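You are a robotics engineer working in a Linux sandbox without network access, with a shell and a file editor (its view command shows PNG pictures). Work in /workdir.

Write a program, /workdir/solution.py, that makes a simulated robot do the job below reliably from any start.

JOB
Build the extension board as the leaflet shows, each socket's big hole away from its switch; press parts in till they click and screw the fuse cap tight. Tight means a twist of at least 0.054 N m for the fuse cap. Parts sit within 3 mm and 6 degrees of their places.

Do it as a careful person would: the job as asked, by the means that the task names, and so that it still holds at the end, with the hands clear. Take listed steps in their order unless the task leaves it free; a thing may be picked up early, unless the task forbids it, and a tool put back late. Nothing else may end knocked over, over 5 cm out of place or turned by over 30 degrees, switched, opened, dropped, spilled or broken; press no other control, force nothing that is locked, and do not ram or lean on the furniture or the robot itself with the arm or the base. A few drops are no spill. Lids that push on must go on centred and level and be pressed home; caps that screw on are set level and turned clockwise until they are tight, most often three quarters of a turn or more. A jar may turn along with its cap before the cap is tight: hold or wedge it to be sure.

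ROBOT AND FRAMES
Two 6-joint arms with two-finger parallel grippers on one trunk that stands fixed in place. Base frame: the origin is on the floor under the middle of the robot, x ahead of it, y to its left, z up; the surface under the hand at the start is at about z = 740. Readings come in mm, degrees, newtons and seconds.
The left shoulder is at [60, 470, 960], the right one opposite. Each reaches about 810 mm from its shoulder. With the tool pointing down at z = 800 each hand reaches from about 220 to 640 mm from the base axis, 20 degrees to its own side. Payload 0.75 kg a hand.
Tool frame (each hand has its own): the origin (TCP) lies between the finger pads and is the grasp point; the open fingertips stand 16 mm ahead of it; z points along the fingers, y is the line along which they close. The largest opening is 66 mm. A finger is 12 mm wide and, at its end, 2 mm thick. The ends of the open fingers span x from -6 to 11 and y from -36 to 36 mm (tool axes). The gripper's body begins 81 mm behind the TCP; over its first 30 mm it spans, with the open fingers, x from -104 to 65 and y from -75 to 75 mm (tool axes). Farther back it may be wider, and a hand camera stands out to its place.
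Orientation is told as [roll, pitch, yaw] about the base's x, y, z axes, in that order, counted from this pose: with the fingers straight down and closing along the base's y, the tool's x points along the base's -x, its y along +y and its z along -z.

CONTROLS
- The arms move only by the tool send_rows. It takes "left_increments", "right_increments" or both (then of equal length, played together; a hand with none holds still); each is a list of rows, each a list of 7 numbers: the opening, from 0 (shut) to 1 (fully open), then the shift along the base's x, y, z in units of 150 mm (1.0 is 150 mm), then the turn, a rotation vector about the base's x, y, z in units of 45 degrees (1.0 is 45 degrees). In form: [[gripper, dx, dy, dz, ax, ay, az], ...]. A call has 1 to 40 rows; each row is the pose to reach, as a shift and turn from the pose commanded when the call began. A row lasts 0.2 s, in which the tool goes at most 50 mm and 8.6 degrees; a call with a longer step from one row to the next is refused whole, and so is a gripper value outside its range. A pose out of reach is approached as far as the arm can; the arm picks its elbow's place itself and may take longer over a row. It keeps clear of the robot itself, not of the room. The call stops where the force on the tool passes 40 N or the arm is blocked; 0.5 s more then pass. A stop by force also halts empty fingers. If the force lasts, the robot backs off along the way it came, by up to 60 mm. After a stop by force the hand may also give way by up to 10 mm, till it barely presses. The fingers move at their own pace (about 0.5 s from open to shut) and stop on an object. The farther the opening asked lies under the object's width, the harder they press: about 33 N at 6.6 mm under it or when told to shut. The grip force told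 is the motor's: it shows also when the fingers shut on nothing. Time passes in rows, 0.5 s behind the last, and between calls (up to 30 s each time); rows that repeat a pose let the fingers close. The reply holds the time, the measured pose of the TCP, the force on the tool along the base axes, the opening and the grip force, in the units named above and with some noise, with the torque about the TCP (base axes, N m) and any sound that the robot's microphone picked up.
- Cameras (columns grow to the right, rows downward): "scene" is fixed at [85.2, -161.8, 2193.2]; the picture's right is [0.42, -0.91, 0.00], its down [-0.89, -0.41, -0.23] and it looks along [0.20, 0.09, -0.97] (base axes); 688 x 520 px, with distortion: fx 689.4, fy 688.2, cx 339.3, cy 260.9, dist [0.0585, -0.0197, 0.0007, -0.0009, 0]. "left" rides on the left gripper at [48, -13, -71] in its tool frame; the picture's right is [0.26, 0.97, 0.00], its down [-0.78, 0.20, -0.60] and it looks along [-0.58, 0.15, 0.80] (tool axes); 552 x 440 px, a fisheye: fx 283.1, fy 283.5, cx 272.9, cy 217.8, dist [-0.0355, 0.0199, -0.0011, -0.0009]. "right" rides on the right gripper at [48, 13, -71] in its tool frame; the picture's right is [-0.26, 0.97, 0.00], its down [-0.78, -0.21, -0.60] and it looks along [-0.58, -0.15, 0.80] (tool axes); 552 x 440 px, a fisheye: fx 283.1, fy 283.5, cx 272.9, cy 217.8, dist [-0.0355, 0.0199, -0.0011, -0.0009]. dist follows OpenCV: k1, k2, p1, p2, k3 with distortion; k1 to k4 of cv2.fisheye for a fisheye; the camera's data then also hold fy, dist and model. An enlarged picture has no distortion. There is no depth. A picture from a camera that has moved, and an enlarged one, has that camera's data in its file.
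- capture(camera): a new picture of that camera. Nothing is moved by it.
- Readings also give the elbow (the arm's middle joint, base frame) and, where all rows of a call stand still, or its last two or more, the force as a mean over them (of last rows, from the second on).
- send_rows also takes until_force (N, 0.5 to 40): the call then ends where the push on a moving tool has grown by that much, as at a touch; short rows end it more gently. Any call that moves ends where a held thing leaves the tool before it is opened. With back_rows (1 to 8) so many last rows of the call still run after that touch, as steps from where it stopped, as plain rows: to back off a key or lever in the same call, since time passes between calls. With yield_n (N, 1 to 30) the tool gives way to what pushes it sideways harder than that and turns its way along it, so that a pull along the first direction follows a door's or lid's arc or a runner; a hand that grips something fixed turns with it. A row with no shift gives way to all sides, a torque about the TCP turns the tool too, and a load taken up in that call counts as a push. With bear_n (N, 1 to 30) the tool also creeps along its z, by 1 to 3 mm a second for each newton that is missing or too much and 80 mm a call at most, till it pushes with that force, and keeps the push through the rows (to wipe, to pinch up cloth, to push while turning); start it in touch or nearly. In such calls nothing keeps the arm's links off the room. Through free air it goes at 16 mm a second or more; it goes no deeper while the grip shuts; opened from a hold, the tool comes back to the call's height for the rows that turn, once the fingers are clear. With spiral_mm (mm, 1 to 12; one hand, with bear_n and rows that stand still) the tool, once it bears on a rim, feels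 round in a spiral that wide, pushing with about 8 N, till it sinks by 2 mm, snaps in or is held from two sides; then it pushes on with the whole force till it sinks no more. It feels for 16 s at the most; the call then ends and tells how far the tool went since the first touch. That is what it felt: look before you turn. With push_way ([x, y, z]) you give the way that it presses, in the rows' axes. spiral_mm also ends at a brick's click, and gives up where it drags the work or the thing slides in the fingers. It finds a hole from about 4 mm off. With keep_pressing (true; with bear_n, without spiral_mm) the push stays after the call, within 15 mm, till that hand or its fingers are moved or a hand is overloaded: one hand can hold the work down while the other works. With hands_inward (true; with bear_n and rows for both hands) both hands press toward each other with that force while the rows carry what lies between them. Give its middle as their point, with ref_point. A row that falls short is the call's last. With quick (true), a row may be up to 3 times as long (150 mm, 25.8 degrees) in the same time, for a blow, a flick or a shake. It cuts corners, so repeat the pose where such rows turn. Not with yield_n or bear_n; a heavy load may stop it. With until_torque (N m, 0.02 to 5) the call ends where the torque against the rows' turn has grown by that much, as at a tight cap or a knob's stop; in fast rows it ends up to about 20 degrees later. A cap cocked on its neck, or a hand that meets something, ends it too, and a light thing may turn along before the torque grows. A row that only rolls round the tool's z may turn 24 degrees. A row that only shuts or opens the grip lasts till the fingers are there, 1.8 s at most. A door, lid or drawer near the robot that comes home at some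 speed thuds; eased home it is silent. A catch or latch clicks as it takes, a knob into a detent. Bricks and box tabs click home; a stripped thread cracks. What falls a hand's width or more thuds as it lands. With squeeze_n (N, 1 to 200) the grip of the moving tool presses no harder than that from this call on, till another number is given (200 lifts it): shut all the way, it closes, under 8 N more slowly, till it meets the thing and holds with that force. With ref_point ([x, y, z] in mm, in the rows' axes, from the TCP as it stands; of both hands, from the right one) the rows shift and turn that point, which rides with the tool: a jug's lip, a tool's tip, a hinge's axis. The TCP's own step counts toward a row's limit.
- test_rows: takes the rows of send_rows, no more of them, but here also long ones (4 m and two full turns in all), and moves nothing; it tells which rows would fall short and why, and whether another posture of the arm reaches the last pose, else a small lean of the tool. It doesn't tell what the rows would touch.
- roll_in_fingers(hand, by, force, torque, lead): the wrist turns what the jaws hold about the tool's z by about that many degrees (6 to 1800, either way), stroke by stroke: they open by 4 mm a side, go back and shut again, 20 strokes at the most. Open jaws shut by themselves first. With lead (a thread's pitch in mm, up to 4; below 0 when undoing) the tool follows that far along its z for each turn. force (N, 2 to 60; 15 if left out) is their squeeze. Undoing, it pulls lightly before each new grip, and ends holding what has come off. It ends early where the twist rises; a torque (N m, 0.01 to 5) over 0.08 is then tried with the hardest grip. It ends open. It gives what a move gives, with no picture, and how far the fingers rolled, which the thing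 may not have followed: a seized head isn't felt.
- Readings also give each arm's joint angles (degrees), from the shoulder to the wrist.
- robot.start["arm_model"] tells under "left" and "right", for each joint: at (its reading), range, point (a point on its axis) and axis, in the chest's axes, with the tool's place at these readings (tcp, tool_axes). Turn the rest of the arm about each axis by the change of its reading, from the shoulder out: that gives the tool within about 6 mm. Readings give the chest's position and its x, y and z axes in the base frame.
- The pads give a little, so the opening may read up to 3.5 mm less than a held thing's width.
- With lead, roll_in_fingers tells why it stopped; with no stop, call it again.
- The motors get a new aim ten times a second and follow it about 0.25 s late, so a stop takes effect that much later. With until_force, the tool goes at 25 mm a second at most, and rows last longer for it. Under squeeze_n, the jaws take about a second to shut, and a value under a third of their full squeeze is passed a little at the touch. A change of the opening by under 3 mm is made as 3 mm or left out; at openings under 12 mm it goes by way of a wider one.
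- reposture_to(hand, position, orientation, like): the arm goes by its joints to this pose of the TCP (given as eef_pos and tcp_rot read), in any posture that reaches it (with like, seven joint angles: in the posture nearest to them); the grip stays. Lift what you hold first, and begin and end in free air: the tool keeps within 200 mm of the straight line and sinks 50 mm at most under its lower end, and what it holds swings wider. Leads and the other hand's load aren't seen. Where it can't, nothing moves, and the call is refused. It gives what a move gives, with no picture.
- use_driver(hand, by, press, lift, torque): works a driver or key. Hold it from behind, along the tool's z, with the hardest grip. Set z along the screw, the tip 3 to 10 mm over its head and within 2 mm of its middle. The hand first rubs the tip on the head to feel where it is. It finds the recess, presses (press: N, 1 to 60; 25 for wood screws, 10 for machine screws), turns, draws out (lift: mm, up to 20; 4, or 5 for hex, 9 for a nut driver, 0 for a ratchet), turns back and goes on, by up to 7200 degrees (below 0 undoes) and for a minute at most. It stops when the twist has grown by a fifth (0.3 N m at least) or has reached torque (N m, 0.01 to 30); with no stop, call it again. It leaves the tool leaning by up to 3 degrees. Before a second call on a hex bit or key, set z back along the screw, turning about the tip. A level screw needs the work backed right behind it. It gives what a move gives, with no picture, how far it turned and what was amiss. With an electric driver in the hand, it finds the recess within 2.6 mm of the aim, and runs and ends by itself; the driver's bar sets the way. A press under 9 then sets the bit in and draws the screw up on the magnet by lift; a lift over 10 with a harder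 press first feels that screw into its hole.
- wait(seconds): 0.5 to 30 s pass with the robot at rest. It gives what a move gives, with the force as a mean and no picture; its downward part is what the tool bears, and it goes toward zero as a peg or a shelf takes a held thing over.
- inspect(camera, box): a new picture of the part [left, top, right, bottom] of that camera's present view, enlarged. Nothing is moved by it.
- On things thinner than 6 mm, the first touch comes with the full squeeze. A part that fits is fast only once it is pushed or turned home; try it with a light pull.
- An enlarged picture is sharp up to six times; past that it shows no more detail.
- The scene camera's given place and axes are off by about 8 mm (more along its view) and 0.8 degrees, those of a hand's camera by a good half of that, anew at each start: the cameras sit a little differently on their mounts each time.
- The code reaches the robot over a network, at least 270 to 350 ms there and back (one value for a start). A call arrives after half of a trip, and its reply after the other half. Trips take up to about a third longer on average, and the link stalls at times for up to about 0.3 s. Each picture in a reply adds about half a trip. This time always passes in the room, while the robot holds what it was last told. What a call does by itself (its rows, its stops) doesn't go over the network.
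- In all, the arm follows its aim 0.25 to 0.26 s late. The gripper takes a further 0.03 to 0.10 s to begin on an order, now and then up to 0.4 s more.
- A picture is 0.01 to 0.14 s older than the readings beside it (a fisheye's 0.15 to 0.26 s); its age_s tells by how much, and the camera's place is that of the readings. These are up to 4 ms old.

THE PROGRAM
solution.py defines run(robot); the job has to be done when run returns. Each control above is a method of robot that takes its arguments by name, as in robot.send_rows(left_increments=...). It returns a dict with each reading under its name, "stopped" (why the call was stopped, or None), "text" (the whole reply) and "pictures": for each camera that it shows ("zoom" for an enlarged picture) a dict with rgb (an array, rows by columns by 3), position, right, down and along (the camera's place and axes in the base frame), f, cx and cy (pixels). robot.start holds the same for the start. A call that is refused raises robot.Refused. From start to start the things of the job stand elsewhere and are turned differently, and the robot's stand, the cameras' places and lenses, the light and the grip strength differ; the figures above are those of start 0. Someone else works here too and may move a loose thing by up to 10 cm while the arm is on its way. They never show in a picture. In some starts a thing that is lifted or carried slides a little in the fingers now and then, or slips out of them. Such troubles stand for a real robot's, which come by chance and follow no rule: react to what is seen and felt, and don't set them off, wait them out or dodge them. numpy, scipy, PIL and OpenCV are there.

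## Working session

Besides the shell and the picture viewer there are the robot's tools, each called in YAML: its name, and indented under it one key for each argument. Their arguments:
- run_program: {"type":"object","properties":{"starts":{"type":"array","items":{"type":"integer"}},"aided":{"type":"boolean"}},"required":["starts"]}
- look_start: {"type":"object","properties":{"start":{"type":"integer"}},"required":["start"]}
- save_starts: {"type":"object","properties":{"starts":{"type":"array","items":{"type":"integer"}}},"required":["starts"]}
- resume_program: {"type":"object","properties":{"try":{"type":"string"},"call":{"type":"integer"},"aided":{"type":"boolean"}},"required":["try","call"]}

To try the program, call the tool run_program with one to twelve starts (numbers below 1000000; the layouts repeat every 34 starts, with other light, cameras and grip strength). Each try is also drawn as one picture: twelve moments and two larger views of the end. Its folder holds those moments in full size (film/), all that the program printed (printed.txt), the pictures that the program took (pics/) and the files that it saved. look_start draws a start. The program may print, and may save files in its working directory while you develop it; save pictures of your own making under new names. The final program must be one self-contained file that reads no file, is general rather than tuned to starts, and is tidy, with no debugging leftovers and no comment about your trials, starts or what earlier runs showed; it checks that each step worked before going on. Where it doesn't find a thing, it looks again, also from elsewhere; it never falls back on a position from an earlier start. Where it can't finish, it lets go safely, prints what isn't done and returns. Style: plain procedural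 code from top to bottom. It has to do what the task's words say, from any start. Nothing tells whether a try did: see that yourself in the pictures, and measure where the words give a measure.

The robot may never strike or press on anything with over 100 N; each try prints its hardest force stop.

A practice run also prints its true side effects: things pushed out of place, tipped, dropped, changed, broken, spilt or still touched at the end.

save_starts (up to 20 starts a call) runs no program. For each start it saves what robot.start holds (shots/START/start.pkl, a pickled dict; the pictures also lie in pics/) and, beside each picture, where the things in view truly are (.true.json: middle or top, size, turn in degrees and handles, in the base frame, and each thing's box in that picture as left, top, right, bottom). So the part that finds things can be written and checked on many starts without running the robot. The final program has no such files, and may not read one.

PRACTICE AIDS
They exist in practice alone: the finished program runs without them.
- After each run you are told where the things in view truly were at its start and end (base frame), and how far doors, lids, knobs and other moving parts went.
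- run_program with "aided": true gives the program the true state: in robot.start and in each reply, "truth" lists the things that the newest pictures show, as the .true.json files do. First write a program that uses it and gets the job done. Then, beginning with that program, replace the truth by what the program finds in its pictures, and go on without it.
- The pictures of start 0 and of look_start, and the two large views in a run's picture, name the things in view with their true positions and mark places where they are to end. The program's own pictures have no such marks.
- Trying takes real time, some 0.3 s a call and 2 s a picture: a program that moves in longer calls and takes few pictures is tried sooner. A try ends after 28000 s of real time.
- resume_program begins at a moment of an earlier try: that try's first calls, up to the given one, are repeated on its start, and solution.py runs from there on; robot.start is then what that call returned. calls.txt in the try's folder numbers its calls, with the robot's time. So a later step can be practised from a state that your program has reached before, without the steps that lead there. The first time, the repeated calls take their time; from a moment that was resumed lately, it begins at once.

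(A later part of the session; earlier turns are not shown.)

```bash
cd /workdir; cut -c1-170 runs/024_start0/printed.txt | grep -v "CHECK\|at grasp" | head -70
```

```text
===== 0 live rail
[62] plan live rail left True 2.8 [414.58  -9.96 746.  ] tilts [5, 5] 
[65] look live rail [(0.79)] [-0.73  3.49  0.86  0.01 -0.18 -0.35] #1
[69] shut 6.8 7.7 [-0.88 -0.55  2.54  0.13  0.01 -0.35] [ 0.4 -0.7  6.5] 
[72] in hand live rail [(0.71), (0.62)] [ 1.29  0.35  1.77  0.13  0.17 -0.19] #2
[75] in hand live rail [(0.7), (0.66)] [ 1.67 -0.29  1.83  2.34  0.29 -0.18] #3
[75] board 0.73 [ 1.43 -2.68 -4.35 -0.93  0.83  0.02] #4
[78] in hand live rail [(0.83), (0.74)] [ 0.99  0.66  3.12 -0.25 -0.43  0.15] #5
[78] board 0.89 [-1.83  4.06  4.49  1.05 -0.42  0.04] #6
[81] peck True 3 [-0.36 -0.52  9.48 -0.04 -0.17  0.15] -> [ 0.64 -0.13  6.43  0.04 -0.37 -0.08] [-6.   7.2  6.7] 
[83] in hand live rail [(0.85), (0.77)] [ 1.37  0.5   2.39 -0.08 -0.31  0.02] #7
[83] board 0.81 [ 0.02 -0.73 -0.25  0.13 -0.12 -0.1 ] #8
[85] peck True 2 [ 0.35 -0.15 11.22  0.16 -0.05  0.15] -> [ 0.92  0.15  7.12  0.26 -0.16  0.22] [-2.5  4.   6.1] 
[87] in hand live rail [(0.87), (0.83)] [ 0.96  0.54  2.94  0.06 -0.71 -0.01] #9
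[87] board 0.84 [ 0.05 -0.66  0.33  0.21  0.18 -0.01] #10
[89] peck True 2 [-0.11 -0.42 11.37  0.11 -0.25  0.14] -> [ 0.89  0.79  6.33  0.29 -0.55 -0.01] [-1.   2.3  4.5] 
[91] in hand live rail [(0.86), (0.81)] [ 1.14  0.55  2.49  0.23 -0.56 -0.18] #11
[91] board 0.81 [-0.01 -0.14 -0.38 -0.14 -0.34 -0.04] #12
[95] peck True 4 [-0.64  0.15  9.48 -0.06  0.14  0.04] -> [ 0.73  0.6   5.3   0.02 -0.15 -0.2 ] [-1.3  4.1  5.5] 
[97] in hand live rail [(0.86), (0.81)] [ 0.98  0.64  2.46 -0.23 -2.18  0.12] #13
[97] board 0.8 [ 0.02  0.12  0.41  0.07 -0.05 -0.02] #14
[103] peck False 6 [ 0.55  1.53 11.68  0.33 -0.23  0.23] -> [ 0.62 -0.25  6.79 -0.2  -0.25 -0.05] [-2.6  4.5  8.5] 
[104] down [ 1.18  0.19  6.78 -0.1  -0.35 -0.05] [-4.3  6.4 12.2] 
[105] 4 [ 1.38  0.1   6.78 -0.09 -0.35 -0.04] [-7.1 11.2 18.3] 
[106] 0 [ 1.41  0.48  6.79 -0.2  -0.24 -0.12] [-0.5  0.8 15.8] 
[109] board 0.79 [-0.11  0.26 -0.18 -0.05 -0.3  -0.  ] #15
[109] check 0.89 [-0.51 -0.35  1.04] [-0.06 -0.1   0.01] #16
===== 1 neutral rail
[109] plan neutral rail left True 0.5 [441.15 -10.06 746.18] tilts [15, 15] 
[112] look neutral rail [(0.82)] [ 0.85  6.61  0.03 -0.31  0.28 -0.18] #17
[116] shut 10.6 7.7 [-0.86  0.29  0.28  0.15  0.27 -0.14] [-1.2 -0.2  7.6] 
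[119] in hand neutral rail [(0.81), (0.66)] [ 0.23  0.21 -0.93  0.45 -0.27  0.16] #18
[122] in hand neutral rail [(0.78), (0.68)] [-0.18  0.37 -1.22 -0.3  -0.45  0.02] #19
[122] board 0.55 [-0.46  0.39 -0.6  -0.34  0.14 -0.25] #20
[125] in hand neutral rail [(0.74), (0.68)] [-0.34  0.48 -1.1  -0.24 -0.58  0.02] #21
[125] board 0.76 [-0.21  0.49  0.98 -0.48 -0.32  0.24] #22
[128] peck True 3 [ 0.09  0.03 10.4   0.24 -0.08 -0.06] -> [ 1.5  -0.08  5.07  0.47 -0.49 -0.45] [ 1.4 -2.   4.8] 
[130] in hand neutral rail [(0.65), (0.69)] [ 0.27  0.46 -1.74 -0.62 -0.31  0.04] #23
[130] board 0.68 [ 0.06 -0.12  0.14  0.02 -0.39 -0.01] #24
[132] peck True 2 [-0.08 -0.14 10.49  0.16 -0.18  0.12] -> [ 0.47 -0.05  4.21  0.24 -0.3   0.19] [0.7 0.3 2.9] 
[133] down [ 0.52 -0.01  3.69  0.24 -0.4   0.18] [-1.4  2.   7.3] 
[134] 4 [-0.8  -0.02  0.18  0.29 -0.   -0.1 ] [-3.5  3.9  7.8] 
[135] 0 [-0.87 -0.11  0.28  0.19  0.1  -0.11] [-5.3  6.9  4.7] 
[139] board 0.74 [-0.66  2.87  0.13  0.01  0.15  0.38] #25
[139] check 0.85 [-0.04  0.15  0.05] [ 0.1   0.45 -0.12] #26
===== 2 earth rail
[139] plan earth rail left True 1.2 [466.88  -6.61 747.14] tilts [10, 10] 
[141] look earth rail [(0.94)] [ 1.33  6.85  1.18  0.48 -0.69  0.03] #27
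[145] shut 6.8 7.7 [-0.49 -0.72  0.83 -0.05 -0.26 -0.41] [-0.1 -0.5  5.3] 
[148] in hand earth rail [(0.74), (0.69)] [ 1.82  0.28  0.24 -0.3   0.12  0.08] #28
[152] in hand earth rail [(0.71), (0.69)] [ 2.12 -0.21  0.16  2.26  0.3  -0.44] #29
[152] board 0.75 [-0.4  -0.89 -1.02  1.    0.16 -0.17] #30
[155] in hand earth rail [(0.87), (0.82)] [ 1.74  0.7   0.42 -0.33  0.03 -0.04] #31
[155] board 0.74 [ 0.2  -0.1  -0.03  0.04  0.48 -0.03] #32
[160] peck True 5 [-0.7  -0.23  9.22 -0.13  0.22  0.05] -> [ 1.79  0.64  7.36  0.16 -0.47 -0.17] [ 2.2 -1.4  5.1] 
[162] in hand earth rail [(0.87), (0.81)] [ 1.93  0.57  0.42 -0.28 -0.38  0.18] #33
[162] board 0.66 [-0.14  0.17  0.05 -0.12  0.43  0.  ] #34
[168] peck True 6 [ 0.02  0.56 11.28  0.1  -0.16 -0.06] -> [ 0.81  1.95  5.33  0.28 -0.46 -0.19] [ 2.8 -1.7  2.9] 
[170] in hand earth rail [(0.86), (0.79)] [ 1.57  0.66  1.46 -0.01 -1.01 -0.04] #35
[170] board 0.63 [ 0.01 -0.83 -0.45  0.27 -0.4  -0.04] #36
[173] peck True 3 [ 0.22  0.03 10.98  0.25 -0.03 -0.29] -> [ 0.98 -0.33  5.32  0.16 -0.25 -0.18] [-6.9  8.   5.3] 
[175] in hand earth rail [(0.87), (0.8)] [ 1.52  0.58  0.71 -0.02 -2.35 -0.05] #37
[175] board 0.63 [-1.48  1.36  0.18 -0.23  0.43  0.32] #38
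[181] peck False 6 [ 1.22  0.89 12.83  0.34 -0.14 -0.09] -> [ 0.71  0.2   7.2   0.33 -0.25 -0.09] [ 2.5 -2.2 13.4] 
[183] in hand earth rail [(0.87), (0.8)] [ 1.82  0.65  0.34 -0.41 -1.8  -0.17] #39
[183] board 0.73 [ 0.22  0.89  0.36 -0.09  0.23 -0.14] #40
[188] peck True 5 [ 0.62  0.24 11.92 -0.07 -0.21  0.09] -> [ 1.3   0.52  6.42  0.09 -0.3  -0.33] [0.1 1.5 4.4] 
[189] down [ 2.14  1.16  5.94  0.1  -0.6  -0.26] [-3.2  4.6  5.7] 
[190] 4 [ 2.64  1.43  3.82  0.4  -0.5  -0.22] [ 5.3 -6.4 12.2] 
[191] 0 [ 2.54  1.32  3.92  0.4  -0.5  -0.22] [-0.5  0.7  7.8] 
```

```bash
cd /workdir; cut -c1-170 runs/024_start0/printed.txt | grep -v "CHECK\|at grasp" | sed -n '71,118p'; R=runs/024_start0; python3 - <<'EOF'
from PIL import Image
R='/workdir/runs/024_start0/'
ims=[Image.open(R+'o%03d.jpg'%n) for n in (13,16,42,61,62,63)]
print([i.size for i in ims])
H=520;ims=[i.resize((int(i.width*H/i.height),H)) for i in ims]
M=Image.new('RGB',(max(sum(i.width for i in ims[:4]),sum(i.width for i in ims[4:])),2*H))
for row,g in enumerate((ims[:4],ims[4:])):
    x=0
    for i in g: M.paste(i,(x,row*H));x+=i.width
M.save('/workdir/v/a.png')
EOF
```

```text
[194] board 0.64 [ 0.22  0.34  0.37 -0.09 -0.    0.14] #41
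[194] check 0.82 [ 2.32 -2.49  3.73] [ 1.23 -0.82 -1.51] #42
===== 3 surge guard
[194] plan surge guard right False 4.2 [272.41 -19.52 739.9 ] tilts [10, 10] 
[197] look surge guard [(0.84)] [-5.54 -2.06  0.46 -0.23  0.32 -0.06] #43
[202] shut 38.8 40 [-0.91 -0.22  0.16 -0.06  0.08 -0.1 ] [-1.1 -1.3  4.5] 
[204] in hand surge guard [(0.96), (0.9)] [-0.33  0.67  0.08 -0.18  0.1  -0.09] #44
[206] in hand surge guard [(0.91), (0.85)] [-0.15  0.63  0.42  0.03  0.86 -0.13] #45
[208] put down [ 1.12  0.4  -0.17  0.13 -0.32  0.1 ] [ 1.  -0.6  9.3] 
[210] plan surge guard left True 0.0 [439.12 122.45 747.65] tilts [0, 1] 
[213] look surge guard [(0.9)] [1.03 1.67 0.3  0.34 0.44 0.19] #46
[217] shut 38.8 40 [-0.46  0.05 -0.53 -0.09  0.36 -0.04] [0.1 0.  4.6] 
[219] in hand surge guard [(0.92), (0.86)] [ 2.67  0.31 -0.37 -0.1  -0.05 -0.24] #47
[221] in hand surge guard [(0.85), (0.8)] [ 2.97  0.51 -0.08 -0.16  0.4  -0.21] #48
[221] board 0.7 [-0.45 -0.41 -1.88 -0.12 -0.11  0.11] #49
[223] in hand surge guard [(0.84), (0.76)] [ 2.6   0.68  0.27  0.02  0.05 -0.  ] #50
[223] board 0.6 [-0.35 -0.17 -0.01 -0.07 -0.14  0.08] #51
[226] peck True 3 [-0.08  0.13  9.95  0.26 -0.05 -0.05] -> [ 0.64  0.38  5.53  0.42 -0.15 -0.39] [ 0.3  1.4 13.1] 
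[227] in hand surge guard [(0.81), (0.75)] [ 2.53  0.45  0.26 -0.02  0.05 -0.13] #52
[227] board 0.63 [ 0.52 -0.11  0.04  0.1  -0.   -0.01] #53
[230] peck True 3 [ 0.2   0.01  9.68  0.2  -0.24  0.09] -> [ 0.87  0.55  5.13  0.29 -0.46  0.14] [-1.3  2.   9.4] 
[231] in hand surge guard [(0.84), (0.76)] [ 2.55  0.63  0.23 -0.14 -0.11  0.03] #54
[231] board 0.64 [ 0.13 -0.03  0.04  0.19 -0.02 -0.01] #55
[234] peck True 3 [ 0.22  0.02  9.12 -0.18 -0.    0.09] -> [ 0.64  0.22  5.2  -0.12 -0.1  -0.25] [-0.3  1.8 12.4] 
[235] in hand surge guard [(0.81), (0.77)] [ 2.67  0.65  0.05 -0.05 -0.03 -0.23] #56
[235] board 0.62 [-0.04 -0.02 -0.04 -0.17  0.05  0.02] #57
[237] peck True 2 [-0.17 -0.44  9.18 -0.15  0.05  0.02] -> [ 0.11 -0.37  5.45 -0.21 -0.05 -0.52] [-1.8  2.  11.7] 
[238] in hand surge guard [(0.84), (0.76)] [ 2.44  0.65  0.33 -0.11 -0.16 -0.14] #58
[238] board 0.62 [-0.23  0.02  0.03 -0.08 -0.19  0.11] #59
[243] peck True 5 [ 0.38  0.54  9.32 -0.05  0.11  0.04] -> [ 0.57  0.86  4.99 -0.07 -0.01 -0.  ] [-0.6  2.2 10. ] 
[244] down [ 0.65  1.07  4.77  0.03 -0.11  0.09] [-1.   1.5 16.5] 
[245] 3 [ 0.64  1.14  4.69 -0.07 -0.32  0.17] [-2.   3.  17.7] 
[246] 6 [ 0.64  1.14  4.49 -0.08 -0.32  0.07] [-0.3  2.2 20.6] 
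[247] 10 [ 0.46  1.38  4.11  0.03 -0.32  0.16] [ 0.3  0.3 21.7] 
[248] 15 [ 0.56  1.48  4.01  0.03 -0.32  0.17] [ 1.5  1.4 28.1] 
[249] 20 [ 0.62  1.44  3.77  0.03 -0.42  0.15] [-1.   2.7 33. ] 
[250] 25 [ 0.62  1.54  3.67  0.03 -0.42  0.15] [ 3.1 -0.6 38. ] 
[251] 0 [ 0.43  1.49  4.18  0.13 -0.42  0.16] [-3.6  2.7 13.3] 
[254] board 0.67 [-1.28  0.2   0.67 -0.05  0.07  0.15] #60
[254] check 0.94 [-0.32 -0.04  0.93] [ 0.32  1.47 -0.72] #61
===== 4 frame
[254] plan frame left True 1.0 [437.88  13.89 770.26] tilts [0, 0] 
[260] look frame [(0.69)] [ 5.63  8.81  0.6  -0.15  0.1   0.34] #62
[264] shut 11.0 20.5 [-0.51 -1.39  0.27 -0.28 -0.11 -0.05] [ 2.5 -0.3  5.7] 
[269] in hand frame [(0.17), (0.12)] [ 3.01 -1.22  1.52  0.45 -1.82 -0.22] #63
[274] in hand frame [(0.22), (0.13)] [ 2.6  -1.75  0.45  0.08 -0.48 -0.92] #64
[274] board 0.61 [-1.07  0.6  -3.89  1.04 -0.03 -0.98] #65
[279] in hand frame [(0.33), (0.23)] [ 2.44 -2.24  1.12 -1.3   0.26 -1.13] #66
[(297, 890), (552, 552), (552, 552), (552, 552), (614, 1000), (656, 1000)]
```

View /workdir/v/a.png

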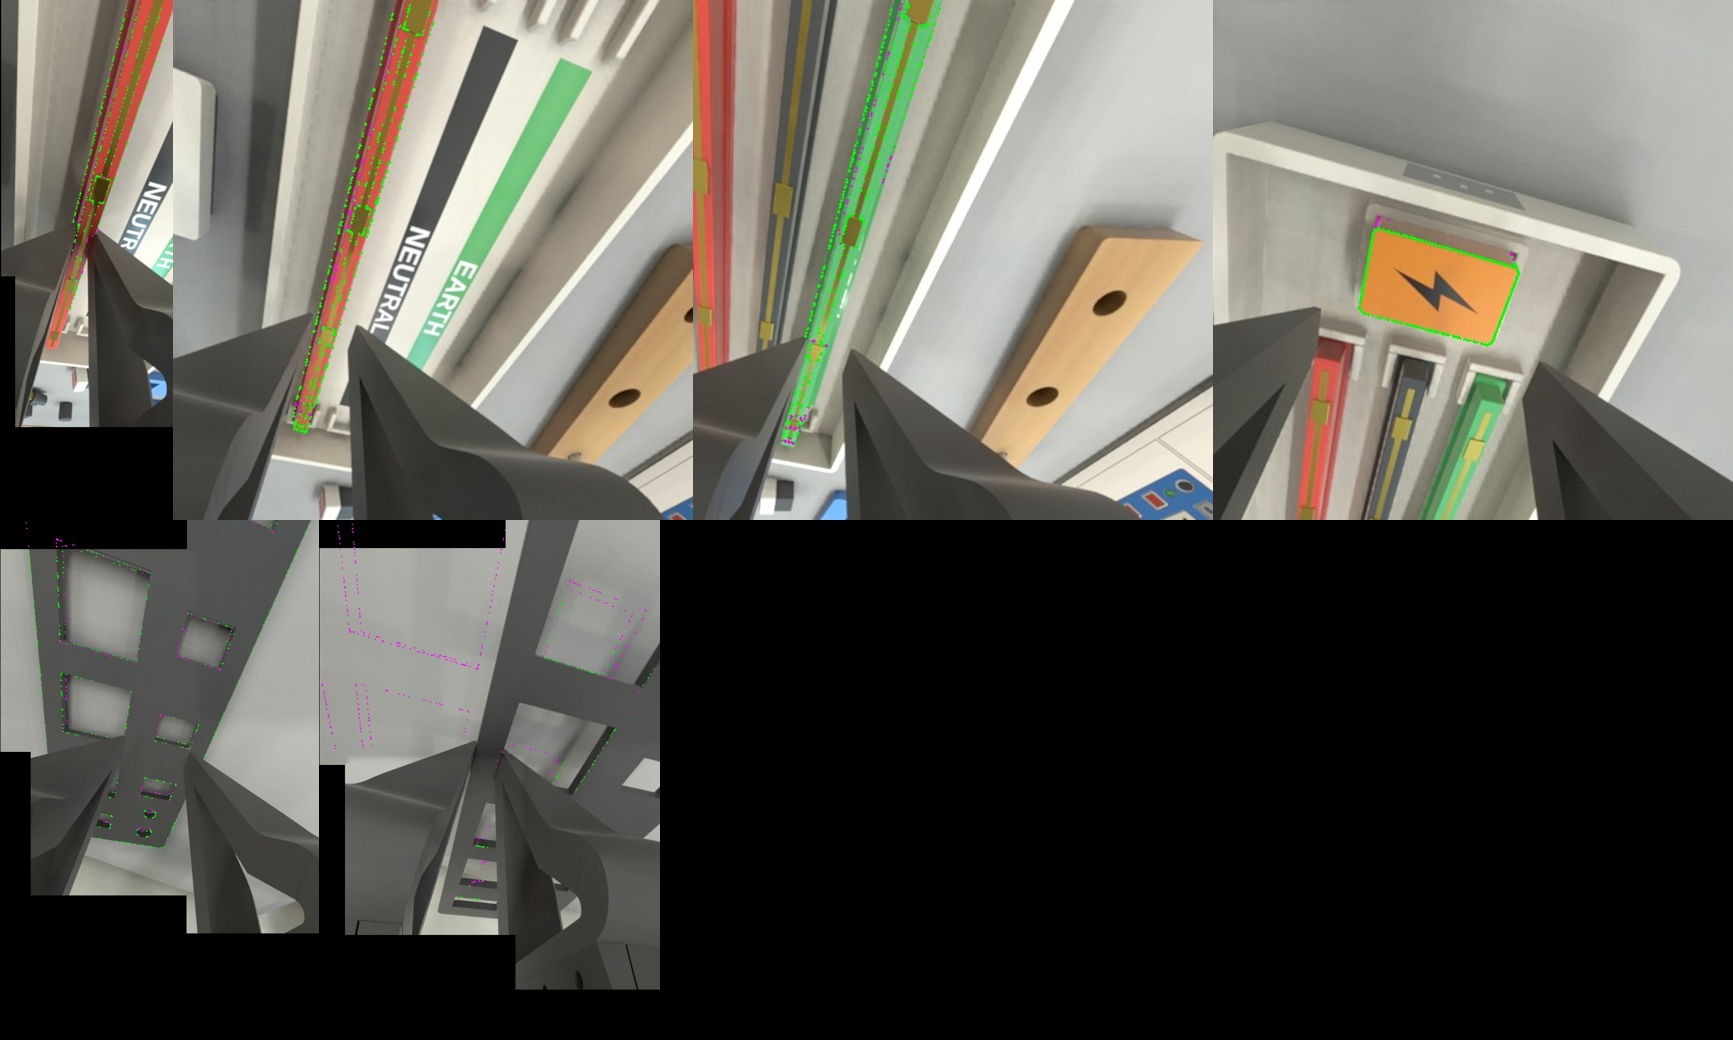

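```bash
cd /workdir && ls && wc -l src/*.py dev/*.py && cat build.sh && cat src/00_base.py src/10_shapes.py src/15_parts.py
```

```text
__pycache__
build.sh
dev
mont.py
pics
runs
shots
solution.py
src
src_old
start0
v
   119 src/00_base.py
    86 src/10_shapes.py
    96 src/15_parts.py
   243 src/20_vision.py
   135 src/30_arms.py
   107 src/40_looking.py
   206 src/45_finding.py
    94 src/50_clearance.py
   114 src/55_moving.py
    70 src/60_calibrating.py
   139 src/65_planning.py
    34 src/70_surveying.py
   105 src/75_handling.py
    33 src/80_inserting.py
    17 dev/a1.py
    39 dev/a2.py
    44 dev/a3.py
    13 dev/a4.py
    17 dev/a5.py
     7 dev/a6.py
    10 dev/a7.py
    16 dev/a8.py
     4 dev/a9.py
    12 dev/an1.py
    23 dev/b1.py
    11 dev/b2.py
    16 dev/b3.py
    54 dev/bundle.py
    31 dev/bundle2.py
    16 dev/e1.py
    23 dev/e10.py
     9 dev/e11.py
     3 dev/e12.py
    11 dev/e13.py
    17 dev/e14.py
    19 dev/e15.py
    19 dev/e16.py
    15 dev/e17.py
    18 dev/e18.py
    36 dev/e2.py
    30 dev/e3.py
    30 dev/e4.py
    31 dev/e5.py
    29 dev/e6.py
    25 dev/e7.py
    30 dev/e8.py
    14 dev/e9.py
    26 dev/g1.py
    42 dev/g2.py
    48 dev/g3.py
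    51 dev/ins.py
    98 dev/kin0.py
    10 dev/r1.py
    11 dev/t1.py
    16 dev/t10.py
     6 dev/t2.py
    17 dev/t3.py
    11 dev/t4.py
    13 dev/t5.py
     4 dev/t6.py
    13 dev/t7.py
    12 dev/t8.py
     9 dev/t9.py
    35 dev/tracing.py
    21 dev/util.py
     8 dev/v1.py
    49 dev/vutil.py
  2770 total
#!/bin/bash
cd /workdir; cat src/[0-8]*.py dev/tracing.py "$@" > solution.py; python3 -m py_compile solution.py
"""Builds the extension board with two arms.

Every part is found by fitting a small solid model to enlarged pictures. The scene camera
gives the map of the table; the hand cameras guide each grasp and each insertion.
Lengths are in mm, angles in degrees, and poses are 4 x 4 matrices in the base frame.
"""
import cv2
import numpy as np
from scipy.spatial.transform import Rotation

cv2.setNumThreads(1)

DEG = np.pi / 180
TABLE = 740.0
HANDS = ("left", "right")
UP = np.array([0.0, 0.0, 1.0])


# ---------------------------------------------------------------- poses

def rot(vector):
    """Rotation matrix of a rotation vector in degrees."""
    return cv2.Rodrigues(np.asarray(vector, float) * DEG)[0]


def rotvec(R):
    return Rotation.from_matrix(R).as_rotvec() / DEG


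def turn(axis, angle):
    """Rotation about one axis. Like the functions below it, it also takes whole arrays."""
    angle = np.asarray(angle) * DEG
    R = np.zeros((*angle.shape, 3, 3))
    i, j = (axis + 1) % 3, (axis + 2) % 3
    R[..., axis, axis] = 1
    R[..., i, i] = R[..., j, j] = np.cos(angle)
    R[..., j, i] = np.sin(angle)
    R[..., i, j] = -R[..., j, i]
    return R


def rx(angle):
    return turn(0, angle)


def ry(angle):
    return turn(1, angle)


def rz(angle):
    return turn(2, angle)


def pose(R=np.eye(3), p=(0, 0, 0)):
    T = np.zeros((*np.broadcast_shapes(R.shape[:-2], np.shape(p)[:-1]), 4, 4))
    T[..., :3, :3], T[..., :3, 3], T[..., 3, 3] = R, p, 1
    return T


def at(x, y, z, yaw=0.0):
    return pose(rz(yaw), (x, y, z))


def inv(T):
    R = T[..., :3, :3].swapaxes(-1, -2)
    return pose(R, -(R @ T[..., :3, 3:])[..., 0])


def apply(T, points):
    return np.asarray(points, float) @ T[..., :3, :3].swapaxes(-1, -2) + (T[:, None, :3, 3] if T.ndim > 2 else T[:3, 3])


def shifted(T, shift):
    return pose(T[..., :3, :3], T[..., :3, 3] + shift)


def raised(T, height):
    return shifted(T, np.multiply.outer(height, UP))


def nudged(T, twist):
    """T shifted by twist[:3] and turned about its own origin by twist[3:], in base axes."""
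    return pose(rot(twist[3:]) @ T[:3, :3], T[:3, 3] + twist[:3])


def twist_to(A, B):
    """The twist that nudges A onto B."""
    return np.r_[B[:3, 3] - A[:3, 3], rotvec(B[:3, :3] @ A[:3, :3].T)]


def norm(vector):
    return float(np.linalg.norm(vector))


def angle_between(a, b):
    return np.arctan2(norm(np.cross(a, b)), np.dot(a, b)) / DEG


def wrap(angle):
    return (angle + 180) % 360 - 180


def heading(vector):
    vector = np.asarray(vector)
    return np.arctan2(vector[..., 1], vector[..., 0]) / DEG


def lever(offset):
    """Carries a twist about one point over to a point that lies at this offset from it."""
    L = np.eye(6)
    L[:3, 3:] = np.cross(np.eye(3), offset).T * DEG
    return L


def spread(shift, turn):
    """Covariance of a pose from the standard deviations of its shift and its turn."""
    return np.diag(np.r_[np.broadcast_to(shift, 3), np.broadcast_to(turn, 3)] ** 2.0)


# ---------------------------------------------------------------- solid models

NEAR = 12.0
COLOURS = {name: np.array(rgb, float) for name, rgb in {
    "table": (125, 125, 123), "white": (210, 205, 195), "ivory": (185, 181, 168), "floor": (150, 146, 134),
    "clip": (165, 160, 147), "grey": (130, 130, 131), "dark": (45, 46, 46), "black": (28, 28, 28),
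    "steel": (170, 168, 165), "red": (175, 45, 36), "rocker": (155, 48, 42), "green": (52, 140, 65),
    "blue": (58, 110, 180), "orange": (195, 108, 38), "brass": (120, 92, 28), "wood": (150, 112, 68)}.items()}
OPPONENT = np.array([[0.58, 1.0, 0.6], [0.58, -1.0, 0.6], [0.58, 0.0, -1.2]], np.float32)


def rectangle(length, width, x=0.0, y=0.0, radius=0.0):
    corners = []
    for k, (sx, sy) in enumerate(((1, 1), (-1, 1), (-1, -1), (1, -1))):
        for angle in np.linspace(0, 90, 4 if radius > 2 else 2) if radius else (0,):
            corners.append((x + sx * (length / 2 - radius) + radius * np.cos((90 * k + angle) * DEG),
                            y + sy * (width / 2 - radius) + radius * np.sin((90 * k + angle) * DEG)))
    return np.array(corners)


def circle(diameter, x=0.0, y=0.0):
    angles = np.arange(24) * 15 * DEG
    return np.c_[np.cos(angles), np.sin(angles)] * diameter * 0.503 + (x, y)


def level(outline, z):
    return np.c_[outline, np.full(len(outline), z)]


def patch(outline, z, colour):
    """A printed mark: one face that looks upward. A face is (rings, colour, starts a surface)."""
    return [([level(outline, z + 0.1)], colour, True)]


def walls(low, high, colour):
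    """The faces between two rings; those that meet at a slight angle make one surface."""
    faces = []
    for k in range(len(low)):
        j = (k + 1) % len(low)
        corner = angle_between(low[k] - low[k - 1], low[j] - low[k]) > 35
        faces.append(([np.array([low[k], low[j], high[j], high[k]])], colour, corner or k == 0))
    return faces


def prism(outline, bottom, top, colour, holes=()):
    rings = [outline] + [hole[::-1] for hole in holes]
    faces = [([level(ring, top) for ring in rings], colour, True),
             ([level(ring[::-1], bottom) for ring in rings], colour, True)]
    for ring in rings:
        faces += walls(level(ring, bottom), level(ring, top), colour)
    return faces


def lathe(profile, x=0.0, y=0.0):
    """A round part from (diameter, height, colour of the face that ends there), going up its outside."""
    rings = [level(circle(diameter, x, y), z) for diameter, z, _ in profile]
    faces = [([rings[0][::-1]], profile[0][2], True), ([rings[-1]], profile[-1][2], True)]
    for low, high, (diameter, z, colour) in zip(rings, rings[1:], profile[1:]):
        if low[0, 2] == z:
            faces.append(([low, high[::-1]] if low[0, 0] > high[0, 0] else [high[::-1], low], colour, True))
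        else:
            faces += walls(low, high, colour)
    return faces


def placed(faces, T):
    return [([apply(T, ring) for ring in rings], colour, new) for rings, colour, new in faces]


def solid(faces):
    """Packs faces into the arrays that are drawn."""
    points, slices, normals, count = [], [], [], 0
    for rings, _, _ in faces:
        normal = np.cross(rings[0], np.roll(rings[0], -1, 0)).sum(0)
        normals.append(normal / norm(normal))
        slices.append([])
        for ring in rings:
            slices[-1].append(slice(count, count + len(ring)))
            points.append(ring)
            count += len(ring)
    return {"points": np.vstack(points), "rings": slices, "normals": np.array(normals),
            "starts": np.array([rings[0].start for rings in slices]),
            "colours": np.array([COLOURS[colour] for _, colour, _ in faces]),
            "surfaces": np.cumsum([new for _, _, new in faces]) - 1}


# ---------------------------------------------------------------- the parts
# The board's frame has its origin under the middle of the shell, x along its length away from the
# surge guard and y toward the sockets. Each part's frame has its origin under its middle.

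COLUMNS = (-56, -4, 48, 100)
RAIL_PLACES = {"live rail": (-27, "red"), "neutral rail": (0, "dark"), "earth rail": (27, "green")}


def shell_faces():
    faces = prism(rectangle(268, 112, radius=4.8), 0, 34, "ivory", [rectangle(260.3, 104.3)])
    faces += prism(rectangle(260.8, 104.8), 0.5, 6, "floor")
    for y, colour in RAIL_PLACES.values():
        faces += patch(rectangle(168, 12, 20, y), 6, colour)
        for end in (1, -1):
            faces += prism(rectangle(3, 18.5, 20 + end * 102, y), 6, 13, "clip")
            for side in (1, -1):
                faces += prism(rectangle(14, 2.8, 20 + end * 93.7, y + side * 8), 6, 13, "clip")
    faces += prism(rectangle(30.7, 46.5, -108), 6, 12, "clip", [rectangle(25, 41, -108)])
    return faces + patch(rectangle(22, 36, -108), 6, "orange")


def rail_faces(colour):
    faces = prism(rectangle(200, 12), 0, 3.5, colour) + prism(rectangle(196, 7.7), 3.5, 15.3, colour)
    faces += patch(rectangle(188, 2.2), 15.3, "brass")
    for k in range(4):
        faces += prism(rectangle(9, 5.4, (k - 1.5) * 52), 15.3, 16, "brass")
    return faces


def plate_holes(socket, switch, charger, holder, lamp):
    holes = [rectangle(*charger, -106, 24), circle(holder, -113, -30), circle(lamp, -86, -30)]
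    for x in COLUMNS:
        holes += [rectangle(*socket, x, 24), rectangle(*switch, x, -30)]
    return holes


def module_faces(body, head, colour):
    """The edges are slightly rounded, so the boxes are drawn a trifle smaller than they are."""
    return (prism(rectangle(*np.subtract(body, 0.4)), 0.1, 16, "dark")
            + prism(rectangle(*np.subtract(head, 0.2), radius=1.1), 16, 27.9, colour))


def charger_faces():
    faces = module_faces((18, 40), (22, 45), "grey")
    for y in (9.5, -9.5):
        faces += patch(rectangle(7, 13.6, 0, y), 27.9, "white") + patch(rectangle(5.4, 12, 0, y), 28, "black")
    return faces


def block_faces():
    return prism(rectangle(153, 36, radius=1.5), 0, 16, "wood",
                 [circle(11.6, -54), circle(15.6, 0), circle(8.3, 54)])


# Sections of a finger in the tool's frame: z, its span in x, and its span outward from the pad.
FINGER = np.array([(16, -2.2, 7.8, 0, 1.7), (-14, -13.4, 13.5, 3.1, 15.6), (-35, -30, 26, 4, 25),
                   (-80, -33, 28, 4, 30)])


def finger_faces(opening):
    """The two fingers in the tool's frame, a little larger than they are."""
    faces = []
    for side in (1, -1):
        rings = []
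        for z, x0, x1, y0, y1 in FINGER + (1, -1.2, 1.2, -0.8, 1):
            low, high = sorted((side * (opening / 2 + y0), side * (opening / 2 + y1)))
            rings.append(np.array([(x1, high, z), (x0, high, z), (x0, low, z), (x1, low, z)]))
        faces += [([rings[0]], "black", True)]
        for end, root in zip(rings, rings[1:]):
            faces += walls(root, end, "black")
    return faces


FACES = {
    "shell": shell_faces(),
    **{name: rail_faces(colour) for name, (_, colour) in RAIL_PLACES.items()},
    "surge guard": prism(rectangle(23.8, 39.8, radius=1.2), 0.1, 15.9, "orange"),
    "frame": prism(rectangle(268, 112, radius=4.5), 4, 11, "dark",
                   plate_holes((37, 41), (19, 26), (19, 41), 15, 11)),
    "charger": charger_faces(),
    "socket": module_faces((36, 40), (44, 45), "white") + patch(circle(8.3, 0, 11.7), 27.9, "black")
    + patch(circle(5.9, 9.5, -10.5), 27.9, "black") + patch(circle(5.9, -9.5, -10.5), 27.9, "black"),
    "switch": module_faces((18, 25), (22, 30), "white") + prism(rectangle(15.8, 23.8), 27.9, 28.9, "rocker"),
    "holder": lathe([(11.6, 0, "dark"), (14, 1.2, "dark"), (14, 16, "dark"), (19.6, 16, "dark"), (19.6, 28, "dark"),
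                     (12.1, 28, "dark"), (12.1, 36, "brass")]) + patch(circle(7), 36, "black"),
    "lamp": lathe([(8.2, 0, "dark"), (10, 1, "dark"), (10, 16, "dark"), (14, 16, "green"), (14, 28.4, "green"),
                   (11.1, 30, "green")]),
    "cover": prism(rectangle(268, 112, radius=4.8), 0, 10, "blue",
                   plate_holes((45.4, 46.4), (23.4, 31.4), (23.4, 46.4), 21, 15)),
    "fuse": prism(circle(6), 0, 32, "steel"),
    "cap": lathe([(22.3, 0, "dark"), (22.3, 22.3, "dark"), (20.4, 23.3, "dark")]),
    "block": block_faces(),
}
MODELS = {name: solid(faces) for name, faces in FACES.items()}
```

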